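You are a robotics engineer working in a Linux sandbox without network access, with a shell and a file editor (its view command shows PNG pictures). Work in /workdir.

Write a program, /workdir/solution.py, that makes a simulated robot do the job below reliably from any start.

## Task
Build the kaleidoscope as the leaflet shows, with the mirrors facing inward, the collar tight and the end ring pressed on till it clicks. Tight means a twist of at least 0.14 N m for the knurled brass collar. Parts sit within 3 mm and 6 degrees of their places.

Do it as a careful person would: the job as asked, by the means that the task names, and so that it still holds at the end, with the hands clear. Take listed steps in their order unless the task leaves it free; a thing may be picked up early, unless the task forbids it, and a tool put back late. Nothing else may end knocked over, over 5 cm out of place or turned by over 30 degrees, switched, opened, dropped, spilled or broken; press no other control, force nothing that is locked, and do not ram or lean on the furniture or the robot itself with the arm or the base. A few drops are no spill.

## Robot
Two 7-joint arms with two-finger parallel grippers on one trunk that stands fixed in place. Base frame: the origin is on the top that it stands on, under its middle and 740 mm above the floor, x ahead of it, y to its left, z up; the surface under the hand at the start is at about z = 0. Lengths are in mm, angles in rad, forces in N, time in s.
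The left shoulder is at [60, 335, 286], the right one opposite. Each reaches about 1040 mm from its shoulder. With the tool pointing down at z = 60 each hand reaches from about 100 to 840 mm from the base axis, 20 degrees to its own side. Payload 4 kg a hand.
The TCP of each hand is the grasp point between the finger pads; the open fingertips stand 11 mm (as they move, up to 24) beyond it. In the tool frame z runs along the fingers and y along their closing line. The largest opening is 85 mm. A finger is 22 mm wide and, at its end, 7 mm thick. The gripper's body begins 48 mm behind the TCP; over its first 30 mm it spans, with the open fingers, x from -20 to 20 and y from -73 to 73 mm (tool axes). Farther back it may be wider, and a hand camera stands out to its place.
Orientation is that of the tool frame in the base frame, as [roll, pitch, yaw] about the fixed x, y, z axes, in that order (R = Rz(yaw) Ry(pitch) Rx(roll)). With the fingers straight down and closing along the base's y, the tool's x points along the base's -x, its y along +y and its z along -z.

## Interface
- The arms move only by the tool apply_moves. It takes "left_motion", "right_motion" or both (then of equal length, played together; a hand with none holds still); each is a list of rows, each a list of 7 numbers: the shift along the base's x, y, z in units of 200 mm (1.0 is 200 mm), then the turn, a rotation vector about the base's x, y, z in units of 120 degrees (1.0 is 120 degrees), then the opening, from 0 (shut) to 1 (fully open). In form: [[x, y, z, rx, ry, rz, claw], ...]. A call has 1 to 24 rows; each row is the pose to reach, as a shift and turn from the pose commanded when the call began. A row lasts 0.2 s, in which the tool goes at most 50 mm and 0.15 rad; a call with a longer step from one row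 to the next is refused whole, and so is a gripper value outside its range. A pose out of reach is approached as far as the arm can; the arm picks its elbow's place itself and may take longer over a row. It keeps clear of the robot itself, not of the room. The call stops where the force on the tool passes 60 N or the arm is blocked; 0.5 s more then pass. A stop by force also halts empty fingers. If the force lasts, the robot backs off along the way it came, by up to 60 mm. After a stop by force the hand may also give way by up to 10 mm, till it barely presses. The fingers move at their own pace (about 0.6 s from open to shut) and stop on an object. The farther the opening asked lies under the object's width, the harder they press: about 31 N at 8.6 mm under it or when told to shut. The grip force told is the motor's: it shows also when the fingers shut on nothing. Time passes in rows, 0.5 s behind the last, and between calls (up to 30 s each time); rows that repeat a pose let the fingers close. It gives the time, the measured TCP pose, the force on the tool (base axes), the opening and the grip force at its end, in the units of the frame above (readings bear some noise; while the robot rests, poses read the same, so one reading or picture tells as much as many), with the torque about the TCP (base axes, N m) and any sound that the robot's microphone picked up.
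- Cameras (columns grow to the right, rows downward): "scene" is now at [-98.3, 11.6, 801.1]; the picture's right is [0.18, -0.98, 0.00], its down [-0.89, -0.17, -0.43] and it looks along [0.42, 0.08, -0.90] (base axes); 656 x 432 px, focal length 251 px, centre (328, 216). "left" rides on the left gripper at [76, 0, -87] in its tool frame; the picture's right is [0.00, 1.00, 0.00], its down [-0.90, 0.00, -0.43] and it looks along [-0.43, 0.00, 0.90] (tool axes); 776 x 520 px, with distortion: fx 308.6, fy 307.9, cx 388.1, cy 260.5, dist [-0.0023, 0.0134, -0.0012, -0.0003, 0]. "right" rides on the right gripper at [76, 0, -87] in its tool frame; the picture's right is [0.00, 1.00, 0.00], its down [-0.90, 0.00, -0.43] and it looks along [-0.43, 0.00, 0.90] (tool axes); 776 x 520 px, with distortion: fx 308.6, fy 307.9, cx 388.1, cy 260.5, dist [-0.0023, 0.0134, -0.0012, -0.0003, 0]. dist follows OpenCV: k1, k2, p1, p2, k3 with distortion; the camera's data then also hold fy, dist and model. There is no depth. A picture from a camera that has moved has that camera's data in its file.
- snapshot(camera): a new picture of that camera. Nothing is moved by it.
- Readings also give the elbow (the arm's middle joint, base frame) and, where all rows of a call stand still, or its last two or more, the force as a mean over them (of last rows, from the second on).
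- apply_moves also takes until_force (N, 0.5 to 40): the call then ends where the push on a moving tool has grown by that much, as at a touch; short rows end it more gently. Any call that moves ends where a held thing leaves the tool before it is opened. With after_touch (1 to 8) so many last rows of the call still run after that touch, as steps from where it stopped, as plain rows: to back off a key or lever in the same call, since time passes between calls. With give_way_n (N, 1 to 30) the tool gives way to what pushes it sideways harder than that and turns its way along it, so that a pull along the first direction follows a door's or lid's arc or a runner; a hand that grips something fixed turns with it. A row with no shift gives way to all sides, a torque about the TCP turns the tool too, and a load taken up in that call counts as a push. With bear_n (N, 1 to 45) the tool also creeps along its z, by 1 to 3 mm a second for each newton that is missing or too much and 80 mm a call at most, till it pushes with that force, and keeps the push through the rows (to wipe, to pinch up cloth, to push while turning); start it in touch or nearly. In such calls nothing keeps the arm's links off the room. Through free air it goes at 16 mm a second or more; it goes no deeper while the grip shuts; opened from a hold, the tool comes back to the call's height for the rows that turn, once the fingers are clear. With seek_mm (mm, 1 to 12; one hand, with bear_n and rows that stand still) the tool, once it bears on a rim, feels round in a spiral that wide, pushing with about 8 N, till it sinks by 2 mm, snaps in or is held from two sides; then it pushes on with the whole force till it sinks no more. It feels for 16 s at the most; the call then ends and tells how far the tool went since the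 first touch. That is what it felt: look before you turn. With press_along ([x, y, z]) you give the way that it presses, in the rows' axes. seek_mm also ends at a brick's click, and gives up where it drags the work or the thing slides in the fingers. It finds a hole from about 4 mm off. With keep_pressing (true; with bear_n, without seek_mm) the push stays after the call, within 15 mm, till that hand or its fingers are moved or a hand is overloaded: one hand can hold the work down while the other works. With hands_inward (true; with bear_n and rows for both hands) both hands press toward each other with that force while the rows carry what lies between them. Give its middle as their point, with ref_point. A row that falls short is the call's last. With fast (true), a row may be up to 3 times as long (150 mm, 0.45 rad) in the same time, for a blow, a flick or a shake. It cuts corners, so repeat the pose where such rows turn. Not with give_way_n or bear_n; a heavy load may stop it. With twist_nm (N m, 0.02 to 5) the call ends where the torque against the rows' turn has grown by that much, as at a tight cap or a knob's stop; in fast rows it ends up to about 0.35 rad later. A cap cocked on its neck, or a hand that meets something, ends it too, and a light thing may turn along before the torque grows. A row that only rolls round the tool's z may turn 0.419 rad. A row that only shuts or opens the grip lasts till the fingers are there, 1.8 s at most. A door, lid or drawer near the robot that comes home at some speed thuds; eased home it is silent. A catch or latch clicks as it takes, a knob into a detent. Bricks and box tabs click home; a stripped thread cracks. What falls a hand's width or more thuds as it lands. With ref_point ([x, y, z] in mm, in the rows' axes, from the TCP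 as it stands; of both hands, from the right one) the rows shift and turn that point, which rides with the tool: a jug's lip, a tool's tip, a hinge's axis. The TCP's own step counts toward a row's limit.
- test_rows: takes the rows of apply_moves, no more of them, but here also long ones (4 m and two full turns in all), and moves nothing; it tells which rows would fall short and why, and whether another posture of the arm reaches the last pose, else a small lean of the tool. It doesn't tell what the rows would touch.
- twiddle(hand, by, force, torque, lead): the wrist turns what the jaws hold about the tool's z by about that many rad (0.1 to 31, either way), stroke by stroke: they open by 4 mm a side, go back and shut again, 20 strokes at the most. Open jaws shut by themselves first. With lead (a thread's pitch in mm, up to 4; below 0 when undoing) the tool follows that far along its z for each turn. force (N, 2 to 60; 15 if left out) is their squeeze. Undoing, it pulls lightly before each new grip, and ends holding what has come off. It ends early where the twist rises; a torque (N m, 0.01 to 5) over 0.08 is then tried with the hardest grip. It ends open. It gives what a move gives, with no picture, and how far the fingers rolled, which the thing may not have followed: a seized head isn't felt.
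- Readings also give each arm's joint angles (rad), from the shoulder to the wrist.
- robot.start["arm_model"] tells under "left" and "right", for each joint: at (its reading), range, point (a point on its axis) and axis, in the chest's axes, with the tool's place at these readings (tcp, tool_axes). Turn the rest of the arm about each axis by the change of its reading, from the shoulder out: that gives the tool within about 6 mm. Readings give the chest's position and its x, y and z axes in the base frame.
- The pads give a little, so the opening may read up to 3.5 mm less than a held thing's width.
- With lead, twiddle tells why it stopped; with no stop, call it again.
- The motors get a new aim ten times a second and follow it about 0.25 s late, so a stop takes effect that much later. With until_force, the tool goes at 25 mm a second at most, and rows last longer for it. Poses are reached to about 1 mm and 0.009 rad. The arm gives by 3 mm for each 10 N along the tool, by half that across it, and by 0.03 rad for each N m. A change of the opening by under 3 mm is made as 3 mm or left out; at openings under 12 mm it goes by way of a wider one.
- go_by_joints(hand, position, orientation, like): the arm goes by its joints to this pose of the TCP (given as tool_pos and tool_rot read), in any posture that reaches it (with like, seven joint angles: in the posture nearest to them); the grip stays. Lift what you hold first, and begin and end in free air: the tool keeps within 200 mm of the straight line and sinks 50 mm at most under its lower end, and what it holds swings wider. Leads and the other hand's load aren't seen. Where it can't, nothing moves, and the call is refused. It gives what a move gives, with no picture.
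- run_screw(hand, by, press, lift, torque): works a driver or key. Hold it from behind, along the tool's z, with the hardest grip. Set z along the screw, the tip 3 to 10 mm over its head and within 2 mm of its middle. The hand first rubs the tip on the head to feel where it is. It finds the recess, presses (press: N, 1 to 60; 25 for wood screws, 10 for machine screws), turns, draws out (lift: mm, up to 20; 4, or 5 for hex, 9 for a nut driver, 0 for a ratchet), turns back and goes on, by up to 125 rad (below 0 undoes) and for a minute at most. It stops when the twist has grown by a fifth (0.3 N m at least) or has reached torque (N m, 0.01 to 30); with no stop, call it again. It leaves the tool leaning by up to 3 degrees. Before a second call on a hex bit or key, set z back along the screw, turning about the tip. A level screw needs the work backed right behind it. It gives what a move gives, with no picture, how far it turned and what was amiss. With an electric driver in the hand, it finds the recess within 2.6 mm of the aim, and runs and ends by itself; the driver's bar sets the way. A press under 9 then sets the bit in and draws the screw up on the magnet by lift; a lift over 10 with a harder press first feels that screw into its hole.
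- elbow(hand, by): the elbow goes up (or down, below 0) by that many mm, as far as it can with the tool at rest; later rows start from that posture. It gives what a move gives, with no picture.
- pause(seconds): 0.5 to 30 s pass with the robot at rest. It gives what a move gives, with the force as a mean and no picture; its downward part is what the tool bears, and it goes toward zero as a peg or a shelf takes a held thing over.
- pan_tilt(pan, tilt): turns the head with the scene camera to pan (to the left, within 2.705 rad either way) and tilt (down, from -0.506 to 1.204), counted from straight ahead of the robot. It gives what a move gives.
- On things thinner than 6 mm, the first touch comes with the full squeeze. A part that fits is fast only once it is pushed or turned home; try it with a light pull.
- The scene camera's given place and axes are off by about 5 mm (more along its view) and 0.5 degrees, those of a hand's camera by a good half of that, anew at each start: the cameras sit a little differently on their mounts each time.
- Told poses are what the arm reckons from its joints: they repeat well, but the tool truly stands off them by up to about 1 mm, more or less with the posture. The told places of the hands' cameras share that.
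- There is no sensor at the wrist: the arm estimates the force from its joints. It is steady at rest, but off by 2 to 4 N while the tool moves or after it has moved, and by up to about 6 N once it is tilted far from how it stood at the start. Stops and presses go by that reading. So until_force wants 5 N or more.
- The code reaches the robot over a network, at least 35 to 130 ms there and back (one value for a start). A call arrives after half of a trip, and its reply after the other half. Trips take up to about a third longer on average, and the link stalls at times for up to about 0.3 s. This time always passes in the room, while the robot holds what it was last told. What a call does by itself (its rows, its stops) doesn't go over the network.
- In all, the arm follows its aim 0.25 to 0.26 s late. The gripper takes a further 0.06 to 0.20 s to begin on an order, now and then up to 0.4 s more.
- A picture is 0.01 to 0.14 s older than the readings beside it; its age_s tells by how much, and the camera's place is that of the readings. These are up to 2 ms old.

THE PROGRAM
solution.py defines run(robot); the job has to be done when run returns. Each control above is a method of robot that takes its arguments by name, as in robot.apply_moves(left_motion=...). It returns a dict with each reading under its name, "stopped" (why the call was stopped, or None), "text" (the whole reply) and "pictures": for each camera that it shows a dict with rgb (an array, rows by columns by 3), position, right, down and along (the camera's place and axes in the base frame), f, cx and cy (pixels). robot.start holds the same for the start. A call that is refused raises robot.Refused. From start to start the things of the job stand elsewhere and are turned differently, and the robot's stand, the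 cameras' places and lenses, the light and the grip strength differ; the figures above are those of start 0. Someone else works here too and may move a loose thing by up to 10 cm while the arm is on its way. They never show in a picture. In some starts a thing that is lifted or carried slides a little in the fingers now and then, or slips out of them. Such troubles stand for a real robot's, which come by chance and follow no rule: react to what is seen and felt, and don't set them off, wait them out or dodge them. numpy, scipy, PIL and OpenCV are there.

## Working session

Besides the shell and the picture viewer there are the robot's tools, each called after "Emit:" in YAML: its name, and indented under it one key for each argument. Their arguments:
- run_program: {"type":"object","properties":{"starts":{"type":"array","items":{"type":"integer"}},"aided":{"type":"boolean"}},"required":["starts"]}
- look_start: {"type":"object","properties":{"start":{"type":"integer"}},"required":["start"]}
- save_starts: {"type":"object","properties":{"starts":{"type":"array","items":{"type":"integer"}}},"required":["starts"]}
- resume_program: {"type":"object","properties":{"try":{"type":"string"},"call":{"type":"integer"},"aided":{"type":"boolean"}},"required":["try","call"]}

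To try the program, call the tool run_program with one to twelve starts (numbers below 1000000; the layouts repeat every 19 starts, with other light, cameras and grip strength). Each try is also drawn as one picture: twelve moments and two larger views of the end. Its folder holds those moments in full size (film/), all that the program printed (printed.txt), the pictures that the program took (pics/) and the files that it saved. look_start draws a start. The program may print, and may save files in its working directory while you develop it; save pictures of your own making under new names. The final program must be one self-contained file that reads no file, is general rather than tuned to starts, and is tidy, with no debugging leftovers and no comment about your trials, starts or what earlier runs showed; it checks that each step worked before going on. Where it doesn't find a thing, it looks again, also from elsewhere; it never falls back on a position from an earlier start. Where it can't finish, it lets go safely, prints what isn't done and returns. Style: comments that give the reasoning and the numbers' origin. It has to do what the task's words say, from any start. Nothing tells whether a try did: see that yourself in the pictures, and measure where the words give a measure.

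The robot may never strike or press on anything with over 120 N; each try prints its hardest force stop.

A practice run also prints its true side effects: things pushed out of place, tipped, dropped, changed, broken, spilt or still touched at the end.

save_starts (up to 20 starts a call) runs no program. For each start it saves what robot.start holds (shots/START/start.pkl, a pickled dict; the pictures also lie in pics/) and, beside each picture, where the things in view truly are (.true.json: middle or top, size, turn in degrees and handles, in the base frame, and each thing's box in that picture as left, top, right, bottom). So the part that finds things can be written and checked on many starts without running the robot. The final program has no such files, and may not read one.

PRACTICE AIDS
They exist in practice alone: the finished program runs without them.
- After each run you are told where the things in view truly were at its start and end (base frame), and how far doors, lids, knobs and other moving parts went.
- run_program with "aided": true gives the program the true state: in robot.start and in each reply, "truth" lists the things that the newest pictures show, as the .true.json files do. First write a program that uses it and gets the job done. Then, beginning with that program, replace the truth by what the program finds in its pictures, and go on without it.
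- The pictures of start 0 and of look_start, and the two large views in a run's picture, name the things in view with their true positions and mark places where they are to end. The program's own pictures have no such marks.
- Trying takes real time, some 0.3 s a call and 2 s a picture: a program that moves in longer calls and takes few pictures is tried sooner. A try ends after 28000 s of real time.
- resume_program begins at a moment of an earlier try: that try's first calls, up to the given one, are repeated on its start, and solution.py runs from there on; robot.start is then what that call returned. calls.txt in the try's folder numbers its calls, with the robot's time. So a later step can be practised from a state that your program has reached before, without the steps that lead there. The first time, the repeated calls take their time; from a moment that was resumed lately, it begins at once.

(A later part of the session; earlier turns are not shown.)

```bash
cd /workdir; cat src/30_arm.py src/40_space.py
```

```text
class Trouble(Exception):
    """A step could not be done; the text says why."""


def tool_axes(az, tilt=0.0):
    """Tool pointing down, its camera looking along azimuth `az`; `tilt` leans the wrist to the camera's side."""
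    c, s = np.cos(np.radians(tilt)), np.sin(np.radians(tilt))
    return turn(az) @ np.array([[-c, 0, s], [0, 1, 0], [-s, 0, -c]])


def fingertip(opening):
    """How far the fingertips stand beyond the TCP: the pads swing on 57 mm links (11 mm open, 24 shut)."""
    return np.sqrt(57.1 ** 2 - (opening / 2 - 5) ** 2) - 32.5


def hand_balls(opening):
    """Balls (x, y, z, radius; tool axes) that cover fingers, knuckles, body, wrist and cameras."""
    tip, half = fingertip(opening), opening / 2
    side = [(x, half + 4, tip - back, 5) for x in (-7, 7) for back in (5, 17, 29)]
    side += [(0, half + 14, tip - 45, 14), (0, half / 2 + 32, -42, 16), (0, 53, -62, 20), (55, 30, -162, 22)]
    middle = [(0, 0, -82, 38), (0, 0, -120, 42), (52, 0, -120, 22), (80, 0, -100, 24), (55, 0, -165, 24)]
    middle += [(0, 0, z, 45) for z in (-170, -215, -260, -310)]
    return np.array(side + [(x, -y, z, r) for x, y, z, r in side] + middle, float)


class Arm:
    """One arm: its readings, its reach, and moves given as absolute poses."""

    def __init__(self, rig, name):
        self.rig, self.name = rig, name
        self.mount = None
        self.opening = min(85.0, self.width)
        self.random = np.random.default_rng(0)
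        model = rig.robot.start["arm_model"][name]
        chest = np.array(rig.reply["chest position"], float)
        joints = chest + np.array(model["point"]) @ np.array(rig.reply["chest axes"])
        tcp = chest + np.array(model["tcp"]) @ np.array(rig.reply["chest axes"])
        self.shoulder = np.array([*joints[0, :2], joints[1, 2]])
        self.upper, self.fore, self.hand = np.linalg.norm(np.diff([*joints[1::2], tcp], axis=0), axis=1)
        # The elbow's limit sets how near the wrist can come to the shoulder.
        self.nearest = np.sqrt(self.upper ** 2 + self.fore ** 2
                               + 2 * self.upper * self.fore * np.cos(model["range"][3][1]))
        self.wrist_limit, self.roll_limit = (np.degrees(model["range"][j][1]) for j in (5, 6))
        self.roll_sign = np.sign(np.dot(model["axis"][6], np.cross(*self.axes[:, :2].T)))

    def read(self, what):
        return np.array(self.rig.reply[f"{self.name}_{what}"], float)

    @property
    def place(self):
        return self.read("tool_pos")

    @property
    def axes(self):
        return Rotation.from_euler("xyz", self.read("tool_rot")).as_matrix()

    @property
    def width(self):
        return float(self.read("grip_width"))

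    @property
    def az(self):
        return azimuth(self.axes[:, 1]) - 90

    @property
    def tilt(self):
        return np.degrees(np.arcsin(np.clip(-self.axes[2, 0], -1, 1)))

    @property
    def pose(self):
        return self.place, self.az, self.tilt

    def wrist(self, place, az, tilt):
        return place - self.hand * tool_axes(az, tilt)[:, 2]

    def roll(self, place, az, tilt):
        """The last joint's angle with the elbow upright: 0 when the camera looks back at the arm's foot."""
        return wrap(az - azimuth(self.wrist(place, az, tilt) - self.shoulder) - 180)

    def elbow_circle(self, wrist):
        """Middle of the circle on which the elbow can lie, and its upward and sideways radii."""
        line = wrist - self.shoulder
        d = np.linalg.norm(line)
        out = (self.upper ** 2 - self.fore ** 2 + d * d) / (2 * d)
        up = UP - line * line[2] / d ** 2
        up *= np.sqrt(max(self.upper ** 2 - out ** 2, 1)) / np.linalg.norm(up)
        return self.shoulder + line * out / d, up, np.cross(line / d, up)

    @property
    def swivel(self):
        """How far the elbow now leans from upright (rad); ordinary moves about keep this angle."""
        middle, up, side = self.elbow_circle(self.wrist(*self.pose))
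        elbow = self.read("elbow") - middle
        return np.arctan2(elbow @ side, elbow @ up)

    def reach(self, place, az, tilt):
        """The margin to the joints' limits at this pose, scaled to count like a gap in mm."""
        wrist = self.wrist(place, az, tilt)
        line = wrist - self.shoulder
        d = np.linalg.norm(line)
        middle, up, _ = self.elbow_circle(wrist)
        forearm = wrist - middle - up
        bend = np.degrees(np.arccos(forearm @ tool_axes(az, tilt)[:, 2] / np.linalg.norm(forearm)))
        # A wrist right over the foot is singular, so it stays 100 mm away from the foot's axis.
        return min(2.5 * (d - self.nearest), 1.5 * (self.upper + self.fore - 3 - d), np.linalg.norm(line[:2]) - 100,
                   2 * (self.wrist_limit - bend), 2 * (self.roll_limit - abs(self.roll(place, az, tilt))))

    def balls(self, pose, opening, swivel):
        """Balls that cover the hand, and balls that cover the forearm and upper arm, at this pose."""
        place, az, tilt = pose
        hand = hand_balls(opening)
        hand[:, :3] = place + hand[:, :3] @ tool_axes(az, tilt).T
        wrist = self.wrist(*pose)
        middle, up, side = self.elbow_circle(wrist)
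        elbow = middle + up * np.cos(swivel) + side * np.sin(swivel)
        share = np.linspace(0, 1, 7)[1:, None]
        links = np.vstack([wrist + share * (elbow - wrist), elbow + share * (self.shoulder - elbow)])
        return hand, np.c_[links, np.full(len(links), 50.0)]

    def rows(self, steps, **options):
        """One call; each step is (shift in mm, turn in rad) from the pose now commanded."""
        motion = [[*map(float, np.divide(shift, 200)), *map(float, np.divide(spin, np.radians(120))),
                   min(1.0, self.opening / 85)] for shift, spin in steps]
        return self.rig.call("apply_moves", **{f"{self.name}_motion": motion}, **options)

    def shift(self, shift, stride=30.0, **options):
        n = int(np.clip(np.ceil(np.linalg.norm(shift) / stride), 1, 24))
        return self.rows([(np.multiply(shift, i / n), np.zeros(3)) for i in range(1, n + 1)], **options)

    def grip(self, opening):
        self.opening = opening
        self.rows([(np.zeros(3), np.zeros(3))])

    def path(self, stops):
        """Poses one row apart through these stops, never rolling through the last joint's limit."""
        poses = [self.pose]
        joints = np.degrees(self.read("joint angles"))
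        # With the wrist bent the other way, the last joint reads half a turn off.
        true_roll = -self.roll_sign * joints[6] if joints[5] > 0 else self.roll(*self.pose)
        roll = true_roll + wrap(self.roll(*self.pose) - true_roll)
        for place, az, tilt in stops:
            place0, az0, tilt0 = poses[-1]
            swing = wrap(azimuth(self.wrist(place, az, tilt) - self.shoulder)
                         - azimuth(self.wrist(*poses[-1]) - self.shoulder))
            spin = self.roll(place, az, tilt) - roll + swing
            roll = self.roll(place, az, tilt)
            # A row may hold 50 mm and 0.15 rad; 42 mm and 7.5 degrees leave room for the landing error.
            n = int(np.ceil(max(np.linalg.norm(place - place0) / 42, np.hypot(spin, tilt - tilt0) / 7.5) - 0.02))
            poses += [(place0 + (place - place0) * i / n, az0 + spin * i / n, tilt0 + (tilt - tilt0) * i / n)
                      for i in range(1, n + 1)]
        return poses[1:]

    def follow(self, poses, **options):
        """Moves through these poses; returns why a call stopped early, if one did."""
        for first in range(0, len(poses), 22):
            place, axes = self.place, self.axes
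            steps = [(p - place, Rotation.from_matrix(tool_axes(az, tilt) @ axes.T).as_rotvec())
                     for p, az, tilt in poses[first:first + 22]]
            stopped = self.rows(steps, **options)["stopped"]
            if stopped:
                return stopped
        return None

    # A move lands up to 0.5 mm and 4 mrad off at random on each axis that it moves, and the readings show
    # by how much. So fine positioning approaches the goal anew until one landing is good enough.

    def level(self, az, tilt, tolerance=0.003):
        moved, goals = np.zeros(3), []
        for _ in range(10):
            error = Rotation.from_matrix(tool_axes(az, tilt) @ self.axes.T).as_rotvec()
            wrong = np.abs(error) >= tolerance
            if not wrong.any():
                return
            goals.append(moved + error)
            spin = (np.mean(goals, 0) - moved) * wrong
            spin *= min(1, 0.1 / max(np.linalg.norm(spin), 1e-9))
            detour = self.random.choice([-1, 1], 3) * self.random.uniform(0.012, 0.025, 3) * wrong
            moved += spin
            self.rows([(np.zeros(3), s) for s in (spin + detour, spin, spin)])

    def settle(self, point, goal, tolerance):
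        """Brings `point` (tool axes) to `goal`, within `tolerance` along each of the tool's axes."""
        moved, goals = np.zeros(3), []
        for _ in range(25):
            error = goal - self.place - self.axes @ point
            if (np.abs(error @ turn(self.az)) < tolerance).all():
                return
            goals.append(moved + error)
            shift = np.mean(goals, 0) - moved
            detour = self.random.choice([-1, 1], 3) * self.random.uniform(1.2, 2.6, 3)
            detour[2] = abs(detour[2])
            if abs(error[2]) < tolerance[2]:
                shift[2] = detour[2] = 0
            moved += shift
            self.rows([(s, np.zeros(3)) for s in (shift + detour, shift, shift)])

    def look(self):
        picture = self.rig.call("snapshot", camera=self.name)["pictures"][self.name]
        return View(picture) if self.mount is None else View(picture, self.mount)


class Rig:
    """The robot with its latest readings."""

    def __init__(self, robot):
        self.robot, self.reply = robot, robot.start
        self.arms = [Arm(self, name) for name in ("left", "right")]

    def call(self, control, **arguments):
        reply = getattr(self.robot, control)(**arguments)
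        self.reply = {**self.reply, **reply}
        return reply

    def other(self, arm):
        return self.arms[arm is self.arms[0]]

def gap_to_post(balls, centre, radius, top):
    """Smallest gap between balls and an upright cylinder that stands on the table."""
    out = np.linalg.norm(balls[:, :2] - centre[:2], axis=1) - radius
    over = balls[:, 2] - top
    return np.min(np.hypot(np.maximum(out, 0), np.maximum(over, 0)) + np.minimum(np.maximum(out, over), 0) - balls[:, 3])


def gap_between(balls, others):
    return np.min(np.linalg.norm(balls[:, None, :3] - others[:, :3], axis=2) - balls[:, 3:] - others[:, 3])


class Space:
    """What stands where, and moves that keep clear of it. The robot itself does not know the room."""

    ENOUGH = 25.0  # a gap beyond this is no better: it covers the errors of the ball model

    def __init__(self, rig, origin, yaw):
        self.rig = rig
        self.origin, self.yaw = np.array([*origin[:2], 0.0]), yaw
        self.posts = {"socket": (0, 0, 50, 50), "barrel": (0, 0, 29, RIM_Z)}
        # The head's pole leans back from the base origin to the scene camera.
        head = np.array(rig.robot.start["pictures"]["scene"]["position"], float)
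        pole = np.linspace(0, 1, 20)[:, None] * [-100, 0, head[2]]
        self.pole = np.c_[pole, np.where(pole[:, 2] < 100, 50, 30)]

    def to_base(self, x, y, z):
        return self.origin + turn(self.yaw) @ [x, y, z]

    def to_board(self, point):
        return (point - self.origin) @ turn(self.yaw)

    def gaps(self, arm, pose, opening, swivel=0.0, load=(), low=False, idle=True):
        """Gaps to each kind of obstacle. `load` holds balls for what is in the hand, in tool axes.

        With `low` the fingers are meant to be down at the work, so only what is above them counts.
        With `idle` the other arm is taken as it stands, else only its foot counts.
        """
        hand, links = arm.balls(pose, opening, swivel)
        for x, y, z, r in load:
            hand = np.vstack([hand, [*(pose[0] + tool_axes(*pose[1:]) @ [x, y, z]), r]])
        both = np.vstack([hand, links])
        other = self.rig.other(arm)
        local = np.c_[self.to_board(both[:, :3]), both[:, 3]]
        x, z, r = local[:, 0], local[:, 2], local[:, 3]
        body = local[r > 5] if low else local
        gaps = [
            arm.reach(*pose),
            min(gap_to_post(body, np.array([px, py]), radius, top) for px, py, radius, top in self.posts.values()),
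            # Loose parts may lie anywhere; the tallest reaches 30 mm over the board.
            np.min(body[:, 2] - body[:, 3]) - (BOARD_TOP + 15),
            # The leaflet leans back by 30 degrees, 265 mm high, from just behind the board.
            np.min(np.maximum((BOARD_X[1] + 20 - x) * 0.866 + z * 0.5, z - 265) - r),
            # Behind the leaflet are the wall and, from 655 mm up, its shelves.
            np.min(np.minimum(495 - x, np.hypot(np.maximum(275 - x, 0), np.maximum(655 - z, 0))) - r),
            gap_between(both, self.pole),
            min(gap_to_post(hand, a.shoulder, 50, a.shoulder[2] + 50) for a in (arm, other)),
        ]
        if idle:
            gaps.append(gap_between(both, np.vstack(other.balls(other.pose, other.opening, other.swivel))))
        return np.array(gaps)

    def tightest(self, arm, poses, load=()):
        """The smallest gap on a path; coming no nearer to a thing than at the path's ends costs nothing."""
        swivel = arm.swivel
        gaps = np.array([self.gaps(arm, pose, arm.opening, swivel, load) for pose in [arm.pose] + poses])
        least, ends = gaps.min(0), np.minimum(gaps[0], gaps[-1])
        return np.min(np.where(least > ends - 2, self.ENOUGH, least))

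    def routes(self, start, goal):
        """Lists of stops from start to goal, the simplest first: straight, over an arch, round a side."""
        (p0, az0, tilt0), (p1, az1, tilt1) = start, goal
        yield [goal]
        side = unit(azimuth(p1 - p0) + 90)
        for aside in (0, 70, -70):
            for rise, fall in ((0, 1), (0.35, 1), (0, 0.65), (0.35, 0.65)):
                for z in sorted({max(p0[2], p1[2], h) for h in (0, 240, 290)}):
                    a, b = (np.array([*(p0 + share * (p1 - p0) + aside * side)[:2], z]) for share in (rise, fall))
                    yield [(a, az0, tilt0), (b, az1, tilt1), goal]
                    yield [(a, az0, tilt0), (a, az1, tilt1), (b, az1, tilt1), goal]
                    yield [(a, az0, tilt0), (b, az0, tilt0), (b, az1, tilt1), goal]

    def plan(self, arm, goal, load=()):
        best_gap, best = -np.inf, None
        for stops in self.routes(arm.pose, goal):
            poses = arm.path(stops)
            gap = min(self.tightest(arm, poses, load), self.ENOUGH)
            if gap > best_gap + 2:
                best_gap, best = gap, poses
            if best_gap > self.ENOUGH - 3:
                break
        return best_gap, best

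    def travel(self, arm, goal, load=()):
        """Takes the hand to `goal` through free air."""
        gap, poses = self.plan(arm, goal, load)
        if gap < 3:
            raise Trouble(f"the {arm.name} hand has no free way")
        stopped = arm.follow(poses)
        if stopped:
            raise Trouble(stopped)
        if np.linalg.norm(arm.place - goal[0]) > 6 or abs(wrap(arm.az - goal[1])) > 3:
            raise Trouble(f"the {arm.name} hand fell short of its goal")

    def make_way(self, worker, poses):
        """Swings the other arm aside, at its present height, if it is near the worker at any of these poses."""
        arm = self.rig.other(worker)
        needed = np.vstack([np.vstack(worker.balls(pose, 85, 0.0)) for pose in poses])
        swivel, (place, az, tilt) = arm.swivel, arm.pose

        def room(pose):
            hand, links = arm.balls(pose, arm.opening, swivel)
            return gap_between(np.vstack([hand, links[:8]]), needed)

        now, heading = room(arm.pose), azimuth(place - arm.shoulder)
        if now > 60:
            return
        options = []
        for swing in range(-120, 121, 15):
            for radius in (240, 300, 360):
                pose = (np.array([*(arm.shoulder + radius * unit(heading + swing))[:2], place[2]]), az + swing, tilt)
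                options.append((min(room(pose), 130) - 0.25 * abs(swing), swing, radius))
        for gain, swing, radius in sorted(options, reverse=True):
            if gain < now + 20:
                return
            arc = [(np.array([*(arm.shoulder + radius * unit(heading + s))[:2], place[2]]), az + s, tilt)
                   for s in np.linspace(0, swing, abs(swing) // 30 + 2)]
            path = arm.path(arc)
            gaps = np.array([self.gaps(arm, pose, arm.opening, swivel) for pose in [arm.pose] + path])
            if (gaps.min(0) > np.minimum(gaps[0] - 2, 15))[1:].all():
                stopped = arm.follow(path)
                if stopped:
                    raise Trouble(stopped)
                return
```

```bash
cd /workdir; cat src/45_parts.py src/50_fit.py src/55_spot.py
```

```text
class Edge(NamedTuple):
    """A circular edge of a round thing."""
    radius: float
    height: float  # over the thing's bottom
    arc: str = "all"  # or only the "near" or "far" half, where it is the thing's silhouette
    sense: tuple = None  # colour weights that rise outward across it; None: any change of colour


class Part(NamedTuple):
    """A round part of the kit. Sizes are measured on the parts; places are in the board's frame."""
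    name: str
    width: float
    height: float
    home: tuple  # where the board presents it: the first place to look
    marks: tuple  # rings (from radius, to radius, shade) that tell it from above
    edges: tuple  # its outline on the board and in the hand
    pinch: float  # height at which the pads hold it
    depth: float  # how far the fingertips reach below that
    landing: float  # height of its bottom over the table when it meets the barrel's stack
    seat: float  # the same when it is fully home
    seated: tuple  # its outline there


BRASS = (1, 0.6, -0.6)
GREEN = (-1, 1.5, -0.5)
LIGHTER, DARKER = (0.6, 0.6, 0.6), (-0.6, -0.6, -0.6)
RIM = (Edge(RIM_R, 0, "all", BRASS),)

COLLAR = Part("collar", 56, 30, (80, 170, 20), ((0, 11, "dark"), (19, 25, "brass"), (19, 25, "brass")),
              (Edge(16.8, 22.5, "all", BRASS), Edge(28.1, 0.9, "near", (-1, -0.3, 1.3))),
              16, 10, 139.5, 135.0, (Edge(16.8, 22.5, "all", BRASS),))
CLEAR = Part("clear pane", 44, 3, (-20, -115, 38), ((15, 21, "glass"), (15, 21, "glass"), (26, 31, "not glass")),
             (Edge(22, 2.9, "far", (0, -1, 0)), Edge(22, 0.4, "near", (0, -1, 0))),
             1.5, 2.4, 166.0, 157.3, (Edge(22.2, 2.2, "all", (0.5, -1, -0.5)), Edge(17, 0, "all", (1, 0, -1))))
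DISH = Part("chip dish", 50.5, 16.4, (-20, -210, 20), ((0, 12, "chips"), (20, 24, "dark"), (20, 24, "grey")),
            (Edge(25.2, 16.4, "far", LIGHTER), Edge(18.8, 14.2, "near", DARKER), Edge(18.8, 2.3, "far", DARKER)),
            11, 5, 160.5, 160.5,
            (Edge(25.2, 16.4, "far", LIGHTER), Edge(18.8, 14.2, "near", DARKER), Edge(18.8, 2.3, "far", DARKER)))
FROSTED = Part("frosted pane", 44, 4, (70, -115, 38), ((0, 19, "white"), (0, 19, "white"), (27, 32, "not white")),
               (Edge(22.1, 3.2, "far", DARKER), Edge(22.1, 0.1, "near", DARKER)),
               2, 2.6, 177.5, 175.0, (Edge(21.7, 4.1, "all", DARKER),))
RING = Part("end ring", 57, 23.4, (70, -210, 20), ((0, 10, "not red"), (20, 27, "red"), (20, 27, "red")),
            (Edge(28.7, 23.3, "far", (-1.5, 1.5, 0)), Edge(28.8, 0, "near", (-1.5, 1.5, 0)),
             Edge(17.9, 23.3, "all", (1.5, -0.7, 0))),
            16, 9, 161.3, 160.0,
            (Edge(18, 23.4, "near", DARKER), Edge(18, 20.7, "far", DARKER), Edge(28.6, 23.4, "far", (-1, 2, 0))))
ROUND_PARTS = (COLLAR, CLEAR, DISH, FROSTED, RING)

def outline(edges, view, bottom, axis=UP, n=72):
    """For each edge of a thing standing at `bottom`: (points, outward normals, colour sense)."""
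    first = np.cross(axis, [1.0, 0, 0])
    first /= np.linalg.norm(first)
    a = np.arange(n)[:, None] * 2 * np.pi / n
    normals = np.cos(a) * first + np.sin(a) * np.cross(axis, first)
    arcs = []
    for edge in edges:
        points = bottom + edge.height * axis + edge.radius * normals
        sight = view.place - points
        facing = (normals * sight).sum(1) / np.linalg.norm(sight, axis=1)
        keep = {"all": facing < 2, "near": facing > 0.03, "far": facing < 0.02}[edge.arc]
        if keep.sum() > 2:
            arcs.append((points[keep], normals[keep], edge.sense))
    return arcs


def contrast(change, sense):
    return np.linalg.norm(change, axis=-1) if sense is None else change @ np.array(sense, np.float32)


def find_edges(view, points, normals, span, sense):
    """For each point, how far along its normal (within span) the sharpest colour step lies, and its slope."""
    t = np.arange(-span - 0.5, span + 0.501, 0.1)
    profile = view.colours(points[:, None] + normals[:, None] * t[:, None])
    slope = contrast(gaussian_filter1d(profile, 3, axis=1, order=1, mode="nearest") * 10, sense)
    k, i = np.argmax(slope[:, 5:-5], 1) + 5, np.arange(len(points))
    a, b, c = slope[i, k - 1], slope[i, k], slope[i, k + 1]
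    peak = (b >= a) & (b >= c) & view.shows(points)
    return t[k] + 0.1 * np.clip(0.5 * (a - c) / np.minimum(a - 2 * b + c, -1e-6), -1, 1), b * peak


def best_shift(view, arcs, shifts):
    """(score, shift) at which the arcs lie best on colour steps. No single strong step counts for much."""
    scores = []
    for points, normals, sense in arcs:
        at = points[::2] + shifts[:, None]
        step = contrast(view.colours(at + 0.7 * normals[::2]) - view.colours(at - 0.7 * normals[::2]), sense)
        scores.append(step / (np.abs(step) + 20))
    total = np.hstack(scores).mean(1)
    return total.max(), shifts[np.argmax(total)]


def robust_solve(design, values, weight, scale=0.2):
    """Least squares that lets go of outliers step by step; returns the solution and the residuals."""
    w = weight
    for s in (2, 1, 0.5, 0.3, scale, scale):
        x = np.linalg.lstsq(design * w[:, None], values * w, rcond=None)[0]
        residual = values - design @ x
        w = weight / np.sqrt(1 + (residual / s) ** 4)
    return x, residual


class Sighting(NamedTuple):
    bottom: np.ndarray  # middle of the thing's bottom
    quality: float  # share of its outline that was found where it belongs
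    growth: float  # how much larger its radii look than they are
    rays: np.ndarray  # camera rays to the outline points found


def fit_round(view, edges, guess, search=3.0):
    """Finds an upright round thing at a known height, within `search` mm of the guess."""
    bottom = np.array(guess, float)
    grid = np.arange(-search, search + 0.1, 0.5 if search < 12 else 1.0)
    arcs = outline(edges, view, bottom)
    bottom += best_shift(view, arcs, level_grid((0, 0), 0, grid, grid, 0).reshape(-1, 3))[1]
    for span in (1.2, 0.9):
        arcs = outline(edges, view, bottom)
        points, normals = (np.vstack([arc[k] for arc in arcs]) for k in (0, 1))
        offset, slope = np.hstack([find_edges(view, p, n, span, sense) for p, n, sense in arcs])
        weight = np.clip(slope / 10 - 0.3, 0, 1)
        x, residual = robust_solve(np.c_[normals[:, :2], np.ones(len(points))], offset, weight)
        bottom[:2] += x[:2]
    good = (np.abs(residual) < 0.35) & (weight > 0.2)
    return Sighting(bottom, good.mean(), x[2], view.rays(points + normals * offset[:, None])[good])


def fit_held(view, part, bottom, tool):
    """Pose of a round part in the fingers: (quality, middle of its bottom, its axis).

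    The pads fix it sideways; it can slide in their plane and pivot about the closing line.
    """
    across = tool[:, 1]
    ahead = np.cross(across, UP)
    pivot = bottom + part.pinch * UP

    def pose(x):
        axis = Rotation.from_rotvec(across * x[3]).apply(UP)
        return pivot + x[0] * ahead + x[1] * across + x[2] * UP - part.pinch * axis, axis

    def arcs(x):
        for edge in part.edges:
            # What lies behind the part may have any colour; the pads hide its sides.
            for points, normals, _ in outline([edge], view, *pose(x)):
                free = np.abs((points - pivot) @ across) < part.width / 2 - 3
                yield points[free], normals[free], None

    slides = (np.arange(-7, 7.1, 0.5)[:, None, None] * ahead + np.arange(-9, 2.1, 1)[:, None] * UP).reshape(-1, 3)
    tries = [(*best_shift(view, list(arcs([0, 0, 0, a])), slides), a) for a in np.radians(np.arange(-16, 17, 4))]
    _, slide, angle = max(tries, key=lambda t: t[0] - 0.1 * abs(t[2]))
    x = np.array([slide @ ahead, 0, slide[2], angle])
    for span in (1.2, 0.9):
        seen, total = [], 0
        for edge, (points, normals, sense) in zip(part.edges, arcs(x)):
            offset, slope = find_edges(view, points, normals, span, sense)
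            seen.append((edge, (points + normals * offset[:, None] - view.place)[slope > 5]))
            total += len(points)

        def misfit(x):
            base, axis = pose(x)
            errors = []
            for edge, rays in seen:
                middle = base + edge.height * axis - view.place
                errors.append(np.linalg.norm(rays * (middle @ axis / (rays @ axis))[:, None] - middle, axis=1) - edge.radius)
            # A weak pull towards "not moved" settles what the outline leaves open.
            return np.concatenate(errors + [x * [0.03, 0.1, 0.03, 1.0]])

        x = least_squares(misfit, x, loss="cauchy", f_scale=0.2, x_scale=[1, 1, 1, 0.03]).x
    return (np.abs(misfit(x)[:-4]) < 0.4).sum() / total, *pose(x)


def calibrate(views, sightings, edge, bottom):
    """The camera's true mount and the circle's middle, from views of one level circle at a known height.

    The told mount is off by some 3 mm and 5 mrad, which is also the pull that holds the fit to it.
    """
    def misfit(x):
        errors = [np.linalg.norm(view.remount(x[:6]).on_level(seen.rays, bottom[2] + edge.height)[:, :2] - x[6:8], axis=1)
                  - x[8] for view, seen in zip(views, sightings)]
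        return np.concatenate(errors + [x[:3] / 3, x[3:6] / 0.005])

    x = least_squares(misfit, [0] * 6 + [*bottom[:2], edge.radius], x_scale=[1] * 3 + [0.01] * 3 + [1] * 3).x
    return x[:6], np.array([*x[6:8], bottom[2]]), np.std(misfit(x)[:-6])

def ramp(x, low, high):
    return np.clip((x - low) / (high - low), 0, 1)


def mat_colour(view, space):
    """The colour of the board's grey mat in this picture: the reference for light and colour cast."""
    points = level_grid(space.origin, space.yaw, np.arange(-50, 121, 10.0), np.arange(-270, 271, 10.0), BOARD_TOP)
    colours = view.colours(points)[view.shows(points)]
    return np.median(colours if len(colours) > 30 else view.rgb.reshape(-1, 3), 0)


def shades(colours, mat):
    """How much (0..1) each colour is of each shade that the parts have."""
    r, g, b = np.moveaxis(logs(colours * (mat.mean() / mat)) - logs(mat.mean()), -1, 0)
    light, vivid = (r + g + b) / 3, np.max([r, g, b], 0) - np.min([r, g, b], 0)
    named = {
        "brass": ramp((r + g) / 2 - b, 0.5, 0.85) * ramp(r - g, 0.7, 0.5),
        "red": ramp(r - np.maximum(g, b), 0.4, 0.7),
        "white": ramp(light, 0.45, 0.75) * ramp(vivid, 0.32, 0.2),
        "glass": ramp(g - r, 0.01, 0.07) * ramp(g - b, 0.0, 0.04) * ramp(light, -0.2, 0.1),
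        "blue": ramp(b - r, 0.2, 0.45),
        "dark": ramp(light, -0.1, -0.4),
        "grey": ramp(vivid, 0.4, 0.2),
        "chips": ramp(vivid, 0.3, 0.6) * ramp(light, -0.2, 0.2),
    }
    return {**named, **{"not " + name: 1 - value for name, value in named.items()}}


def spot(view, part, space):
    """Finds a round part anywhere in this picture by its colours, then by its outline; None if it is not there.

    A part lies on its post, on the board or on the table in front of the leaflet; each has its height.
    """
    cell = 2.0
    xs, ys = np.arange(-200, 181, cell), np.arange(-420, 421, cell)
    x, y = np.meshgrid(xs, ys, indexing="ij")
    on_board = (BOARD_X[0] < x) & (x < BOARD_X[1]) & (BOARD_Y[0] < y) & (y < BOARD_Y[1])
    levels = [(BOARD_TOP, on_board), (0.0, ~on_board & (x < 150))]
    if part.home[2] > BOARD_TOP:
        levels.append((part.home[2], np.hypot(x - part.home[0], y - part.home[1]) < 14))
    mat = mat_colour(view, space)
    radius = np.hypot(*np.meshgrid(*[np.arange(-32, 33, cell)] * 2))
    found = []
    for z, allowed in levels:
        grid = level_grid(space.origin, space.yaw, xs, ys, z + 0.85 * part.height)
        shade, shown, score = shades(view.colours(grid), mat), view.shows(grid), 1
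        for inner, outer, name in part.marks:
            ring = ((inner <= radius) & (radius <= outer)).astype(np.float32)
            score = score * np.maximum(cv2.filter2D((shade[name] * shown).astype(np.float32), -1, ring / ring.sum()), 0)
        score = cv2.GaussianBlur(score, (0, 0), 1) ** (1 / len(part.marks)) * allowed
        for _ in range(3):
            best = np.unravel_index(np.argmax(score), score.shape)
            if score[best] < 0.4:
                break
            seen = fit_round(view, part.edges, [*grid[best][:2], z], search=6)
            found.append((seen.quality - 0.3 * abs(seen.growth), seen))
            score[np.hypot(x - x[best], y - y[best]) < 25] = 0
    rank, seen = max(found, key=lambda f: f[0], default=(0, None))
    return seen if rank > 0.48 else None


def slot_direction(views, rim):
    """Azimuth (modulo 120) from the barrel's axis to a slot: dark slots in front of grey back walls."""
    along = np.arange(-12, 12.1, 1.5)[:, None]

    def walls(az, distance):
        normals = np.repeat(unit(az + np.array([0, 120, 240])), len(along), 0)
        return rim + distance * normals + np.tile(along, (3, 1)) * np.cross(UP, normals), normals

    def step(az):
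        return sum(np.diff(logs(view.colours(np.stack([walls(az, d)[0] for d in (11.5, 14.7)]))), axis=0).mean()
                   for view in views)

    az = max(np.arange(0, 120, 2.0), key=step)
    for span in (1.2, 0.8):
        points, normals = walls(az, SLOT_RADIUS + 1.8)
        offset, slope = np.hstack([find_edges(view, points, normals, span, LIGHTER) for view in views])
        design = np.tile(np.c_[np.tile(along, (3, 1)), np.repeat(np.eye(3), len(along), 0)], (len(views), 1))
        x, _ = robust_solve(design, offset, np.clip(slope / np.percentile(slope, 70), 0, 1))
        az -= np.degrees(x[0])
    return az


def find_mirror(view, space, y):
    """A strip standing in the rack near board place y: (middle of its top, whether the face seen is blue)."""
    mat = mat_colour(view, space)
    xs, ys = np.arange(-15, 15.1, 0.5), np.arange(-34, 34.1, 0.5)
    grid = level_grid(space.to_base(RACK_X, y, 0), space.yaw, xs, ys, MIRROR_TOP)
    green = shades(view.colours(grid), mat)["glass"].astype(np.float32)
    # The glass edge on top is a 28 by 3 mm bar with no green beside it.
    bar = np.zeros((17, 65), np.float32)
    bar[6:11, 5:60] = 1
    kernel = bar / bar.sum() - 0.5 * (1 - bar) / (1 - bar).sum()
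    score = cv2.filter2D(green, -1, kernel, borderType=cv2.BORDER_CONSTANT)
    best = np.unravel_index(np.argmax(score), score.shape)
    if score[best] < 0.3:
        return None
    top, across, along = grid[best], unit(space.yaw), unit(space.yaw + 90)
    for way, half, spread in ((across, 1.5, along * 10), (along, 14, across * 0.6)):
        line = top + np.linspace(-1, 1, 9)[:, None] * spread
        sides = [np.median(find_edges(view, line + s * half * way, np.tile(-s * way, (9, 1)), 1.5, GREEN)[0]) for s in (-1, 1)]
        top = top + way * (sides[0] - sides[1]) / 2
    face = top + np.linspace(-8, 8, 5)[:, None, None] * along - np.linspace(20, 70, 8)[:, None] * UP
    return top, shades(view.colours(face), mat)["blue"].mean() > 0.5


def mirror_ends(view, place, tool, top):
    """Where the held strip's lower near corner and upper far corner appear, in tool axes, or None.

    The camera looks at the strip edge-on: a thin green line, whose ends are these two corners. Each is
    given at the depth where it is expected, from `top`, the expected middle of the strip's top.
    """
    x, y, z = tool.T
    foot = top[2] + MIRROR_LENGTH
    ends = []
    for depth, expected, inward in ((foot, top[0] + MIRROR_HALF, 1), (top[2], top[0] - MIRROR_HALF, 1)):
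        steps, sides = np.arange(-25, 25.1, 0.25), np.arange(-2.5, 2.6, 0.25)
        grid = place + depth * z + (expected + steps)[:, None, None] * x + sides[:, None] * y
        green = contrast(view.colours(grid), GREEN)
        line = cv2.blur(green, (7, 1))
        side = np.argmax(line[-60:].mean(0) if depth < foot else line[-80:].mean(0))
        rise = gaussian_filter1d(line[:, side], 2.5, order=1)
        # The line's end: green all along one side of it, and less so just beyond.
        level = np.median(line[-40:, side])
        filled = np.cumsum(np.clip(line[::-1, side] / max(level, 1) - 0.55, -0.4, 0.4))[::-1]
        k = np.argmax(filled)
        if level < 8 or not 6 < k < len(steps) - 40:
            return None
        k += np.argmax(rise[k - 6:k + 7]) - 6
        near = grid[k + 8:k + 48:4, len(sides) // 2] + sides[side] * y
        offsets = [np.median(find_edges(view, near - s * 1.5 * y, np.tile(s * y, (len(near), 1)), 1.5, GREEN)[0]) for s in (1, -1)]
        ends.append(np.array([expected + steps[k], sides[side] + (offsets[0] - offsets[1]) / 2, depth]))
    return ends
```

```bash
cd /workdir; cat dev/load.py dev/dbg.py; cat dev/lib2.py; cat dev/t_v.py; cat dev/t_plan.py; cat dev/boards.json | head -50
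```

```text
import glob,json,pickle,sys
exec(''.join(open(f).read() for f in sorted(glob.glob('/workdir/src/[0-8]*.py'))))
np.set_printoptions(precision=2,suppress=True,linewidth=170)
BOARDS=json.load(open('/workdir/dev/boards.json'))
def pic(f):
    c=json.load(open(f.replace('.png','.json')));c['rgb']=cv2.imread(f)[:,:,::-1].copy();return c
def view(f,m=np.zeros(6)): return View(pic(f),np.array(m,float))
def patch(v,c,z,half=35,res=.15,yaw=0,g=.6):
    a=np.arange(-half,half+1e-6,res)
    im=v.colours(level_grid(c,yaw,-a,-a,z))
    return np.ascontiguousarray((np.clip(im/255,0,1)**g*255).astype(np.uint8))
def ring(im,r,half=35,res=.15,col=(0,255,255),c=(0,0)):
    for a in np.arange(0,360,15):
        cv2.circle(im,(int(round((half-c[1]+r*np.cos(np.radians(a)))/res)),int(round((half-c[0]+r*np.sin(np.radians(a)))/res))),1,col,-1)
    return im
def mont(ims,cols,f='/tmp/m.png'):
    H=max(i.shape[0] for i in ims);W=max(i.shape[1] for i in ims)
    ims=[np.pad(i,((0,H-i.shape[0]),(0,W-i.shape[1]),(0,0))) for i in ims]
    while len(ims)%cols: ims.append(ims[0]*0)
    cv2.imwrite(f,np.vstack([np.hstack(ims[i:i+cols]) for i in range(0,len(ims),cols)])[:,:,::-1])
def label(im,t): cv2.putText(im,t,(4,14),0,.45,(255,255,0),1);return im
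M0=np.array([-.03,.05,2.9,-2.16e-3,-1.5e-3,-2.63e-3])

np.set_printoptions(precision=2,suppress=True,linewidth=170)
def show(arm,tag=''):
    L=arm.rig.reply;h=arm.name
    ex=[l for l in L['text'].split('\n') if not l.startswith(('left_','right_','chest','head','time_s','left joints','right joints'))]
    print(tag,h,'t',L['time_s'],arm.place,'az %.1f tilt %.1f'%(arm.az,arm.tilt),'F',L[h+'_force'],'w',arm.width,'q',arm.read('joint angles'),'el',arm.read('elbow'),*ex)
from scipy.optimize import least_squares
from scipy.ndimage import gaussian_filter1d
class View:
    def __init__(s,pic,mount=np.zeros(6)):
        s.pic=pic; s.rgb=pic['rgb'].astype(np.float32)
        u,_,v=np.linalg.svd(np.array([pic['right'],pic['down'],pic['along']],float).T)
        s.R0=u@v; s.p0=np.array(pic['position'],float)
        s.K=np.array([[pic['f'],0,pic['cx']],[0,pic.get('fy',pic['f']),pic['cy']],[0,0,1.]])
        s.dist=np.array(pic.get('dist',[0]*5),float)
        s.mount(mount)
    def mount(s,m):
        s.p=s.p0+s.R0@m[:3]; s.R=s.R0@Rot.from_rotvec(m[3:]).as_matrix(); return s
    def px(s,P):
        d=(np.asarray(P,float)-s.p)@s.R
        x,y=d[...,0]/d[...,2],d[...,1]/d[...,2]
        k1,k2,p1,p2,k3=s.dist;r=x*x+y*y;g=1+r*(k1+r*(k2+r*k3))
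        x,y=x*g+2*p1*x*y+p2*(r+2*x*x),y*g+p1*(r+2*y*y)+2*p2*x*y
        return np.stack([s.K[0,2]+s.K[0,0]*x,s.K[1,2]+s.K[1,1]*y],-1)
    def at(s,P):
        uv=s.px(P).astype(np.float32)
        return cv2.remap(s.rgb,uv[...,0],uv[...,1],cv2.INTER_CUBIC)
    def local(s,P):
        d=(np.asarray(P,float)-s.p)@s.R
        return d/d[...,2:]
    def plane(s,rays,z):
        d=rays@s.R.T
        return s.p+d*((z-s.p[2])/d[...,2:])
def edges(v,P,N,span,weight,blur=.25):
    t=np.arange(-span-.5,span+.5001,.1)
    pr=v.at(P[:,None]+N[:,None]*t[:,None])@np.array(weight,np.float32)
    g=gaussian_filter1d(pr,blur/.1,axis=1,order=1,mode='nearest')*10
    k=np.argmax(g[:,5:-5],1)+5;i=np.arange(len(P))
    a,b,c=g[i,k-1],g[i,k],g[i,k+1]
    return t[k]+.1*np.clip(.5*(a-c)/np.minimum(a-2*b+c,-1e-6),-1,1),b
def circle(v,c,r,weight,spans=(3,1.2,.8),n=90):
    a=np.arange(n)*2*np.pi/n;N=np.c_[np.cos(a),np.sin(a),0*a];c=np.array(c,float)
    for span in spans:
        P=c+r*N;t,g=edges(v,P,N,span,weight)
        A=np.c_[N[:,:2],np.ones(n)];w0=(g>.25*np.percentile(g,70))*1.;w=w0
        for sc in (2,1,.5,.3,.2,.2):
            x=np.linalg.lstsq(A*w[:,None],t*w,rcond=None)[0];e=t-A@x
            w=w0/np.sqrt(1+(e/sc)**4)
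        c=c+[*x[:2],0];r+=x[2]
    ok=(abs(e)<.3)&(w0>0)
    return c,r,ok.mean(),v.local((P+N*t[:,None])[ok])
BRASS=(1,.6,-.6)
GREEN=(0,1,0)
def calibrate(views,c,z=142.):
    obs=[circle(v,c,21.5,BRASS) for v in views]
    for o in obs: print('  rim',o[0],'%.2f %.2f'%o[1:3])
    def res(x):
        out=[]
        for v,o in zip(views,obs):
            q=v.mount(x[:6]).plane(o[3],x[8])
            out.append(np.linalg.norm(q[:,:2]-x[6:8],axis=1)-x[9])
        return np.concatenate(out+[x[:3]/3,x[3:6]/.005,[(x[8]-z)/.7]])
    x=least_squares(res,[0]*6+[*c[:2],z,21.5],x_scale=[1]*3+[.01]*3+[1]*4).x
    res(x)
    print('mount',x[:3],x[3:6]*1000,'barrel',x[6:])
    for v in views: print('  ->',circle(v,x[6:9],x[9],BRASS)[:2])
    return x[:6],x[6:9],x[9]
def foot(v,p,R,zf,x0=14.):
    """near lower corner of the mirror's edge; zf: its tool z"""
    ex,ey,ez=R.T
    zs=np.arange(zf-45,zf-6,2.)
    P=p+x0*ex+zs[:,None]*ez;N=np.tile(ey,(len(P),1))
    a,_=edges(v,P-1.5*ey,N,2.5,GREEN,.4);b,_=edges(v,P+1.5*ey,-N,2.5,GREEN,.4)
    y=(a-b)/2;wd=3-a-b
    k=np.polyfit(zs-zf,y,1)
    P=p+x0*ex+zf*ez+(k[1]+np.array([-.5,0,.5]))[:,None]*ey
    t,g=edges(v,P,np.tile(-ex,(3,1)),3,GREEN,.4)
    return np.array([x0-t.mean(),k[1],zf]),k[0],np.median(wd)
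exec(open('/workdir/dev/load.py').read())
class S:
    origin=np.array([276.33,219,0]);yaw=-45
    def to_base(x,y,z): return S.origin+turn(-45)@[x,y,z]
CAMAX=np.array([[0,1,0],[-.9,0,-.43],[-.43,0,.9]]).T;u,_,vt=np.linalg.svd(CAMAX);CAMAX=u@vt
def toolpose(v):
    R=v.told[1]@CAMAX.T;return v.told[0]-R@CAMERA,R
if __name__=='__main__':
  vs=[view('runs/006_start0/pics/%03d_left.png'%n,M0) for n in (4,7,14,16)]
  print('slots',slot_direction(vs,np.array([276.33,219,142])),[slot_direction([v],np.array([276.33,219,142])) for v in vs])
  for f in ['006_start0/pics/%03d'%n for n in (0,4,7,14,16)]+['009_start0/pics/018']:
    v=view('runs/'+f+'_left.png',M0)
    print(f,((v.place-S.origin)@turn(-45)).round(),[None if m is None else (((m[0]-S.origin)@turn(-45)).round(1),m[1]) for m in (find_mirror(v,S,y) for y in RACK_YS)])
  for f in sorted(glob.glob('runs/009_start0/pics/*left.png'))[1:]:
    v=view(f,M0);p,R=toolpose(v)
    if p[2]>270: print(f[-12:],p,mirror_ends(v,p,R,np.array([0,0,10.])))
  print(open('runs/009_start0/printed.txt').read().count('servo'),[l for l in open('runs/009_start0/printed.txt') if 'servo' in l][:3])
  for part,ns in ((CLEAR,(309,312,315,328,330)),(DISH,(346,349,352,357,359)),(FROSTED,(377,380,383,386,388)),(RING,(403,406,409,422,425)),(COLLAR,(222,224,226,232,235))):
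    run='010' if part is COLLAR else '016'
    for n in ns:
        v=view(f'runs/{run}_start0/pics/{n}_left.png',M0);p,R=toolpose(v)
        if n==ns[0]:
            s=fit_round(v,part.edges,S.to_base(*part.home));f=R.T@(s.bottom-p);print(part.name,'grip',f,s.quality,s.growth)
        q,b,a=fit_held(v,part,p+R@f,R)
        print('   ',n,'%.2f'%q,(b-p-R@f)@turn(azimuth(R[:,1])-90),'tilt %.1f'%np.degrees(np.cross(UP,a)@R[:,1]))
import pickle,numpy as np,glob,json,sys,time
exec(''.join(open(f).read() for f in sorted(glob.glob('src/[0-4]*.py'))))
np.set_printoptions(precision=0,suppress=True,linewidth=170)
B=json.load(open('dev/boards.json'))
class R: pass
PARTS=(('collar',80,170,20,16,56,10,139.5),('clear',-20,-115,38,1.5,44,2.4,167),('dish',-20,-210,20,11,50,5,161),('frost',70,-115,38,2,44,2.6,177.6),('ring',70,-210,20,16,57,9,160))
for s in (0,3,5,6,9,15):
    r=R();r.start=pickle.load(open(f'shots/{s}/start.pkl','rb'))
    rig=Rig(r);b=B[str(s)];S=Space(rig,b[:2],b[2])
    print('start',s)
    for n,x,y,zb,h,w,d,seat in PARTS:
      for arm in rig.arms:
        out=[]
        for t in (-10,-5,0,5,10,15,20,25):
            f=np.array([0,0,fingertip(w)-d])
            def best(c,idle):
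                o=[]
                for az in range(0,360,15):
                    p=c-tool_axes(az+b[2],t)@f
                    g=np.min([S.gaps(arm,(p+dz*UP,az+b[2],t),w+14,low=True,idle=idle) for dz in (0,40)],0)
                    g[2]=99
                    o.append((g.min(),az,int(g.argmin())))
                return max(o)
            S.posts['barrel']=(0,0,29,165)
            a=best(S.to_base(x,y,zb+h),arm.name=='left' and b[2]!=0)
            S.posts['barrel']=(0,0,29,100)
            c=best(S.to_base(0,0,seat+h),False)
            if min(a[0],c[0])>0: out.append('%d:%.0f@%d(%d)/%.0f@%d(%d)'%(t,*a,*c))
        print('  ',n,arm.name,*out)
{"0": [276.2233047033631, 219.36038969321072, -45.0], "1": [276.2233047033631, 219.36038969321072, -45.0], "2": [190.0, -300.0, 0.0], "3": [276.2233047033631, 219.36038969321072, -45.0], "4": [276.2233047033631, 219.36038969321072, -45.0], "5": [276.2233047033631, 290.3603896932107, -45.0], "6": [275.2233047033631, 290.3603896932107, -45.0], "7": [276.2233047033631, 219.36038969321072, -45.0], "8": [276.2233047033631, 290.3603896932107, -45.0], "9": [190.0, -300.0, 0.0], "10": [276.2233047033631, 219.36038969321072, -45.0], "11": [275.2233047033631, 290.3603896932107, -45.0], "12": [276.2233047033631, 219.36038969321072, -45.0], "13": [276.2233047033631, 219.36038969321072, -45.0], "14": [190.0, -300.0, 0.0], "15": [190.0, -300.0, 0.0], "16": [276.2233047033631, 219.36038969321072, -45.0], "17": [190.0, -300.0, 0.0], "18": [276.2233047033631, 290.3603896932107, -45.0], "19": [276.2233047033631, 219.36038969321072, -45.0], "20": [276.2233047033631, 219.36038969321072, -45.0], "21": [190.0, -300.0, 0.0], "22": [276.2233047033631, 219.36038969321072, -45.0], "23": [276.2233047033631, 219.36038969321072, -45.0], "24": [276.2233047033631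, 290.3603896932107, -45.0], "25": [276.2233047033631, 290.3603896932107, -45.0], "26": [276.2233047033631, 219.36038969321072, -45.0], "27": [275.2233047033631, 290.3603896932107, -45.0], "28": [190.0, -300.0, 0.0], "29": [276.2233047033631, 219.36038969321072, -45.0], "30": [276.2233047033631, 290.3603896932107, -45.0], "31": [276.2233047033631, 219.36038969321072, -45.0], "32": [275.2233047033631, 219.36038969321072, -45.0], "33": [190.0, -300.0, 0.0], "34": [190.0, -300.0, 0.0], "35": [276.2233047033631, 219.36038969321072, -45.0], "36": [190.0, -300.0, 0.0], "37": [276.2233047033631, 290.3603896932107, -45.0], "40": [190.0, -300.0, 0.0]}
```

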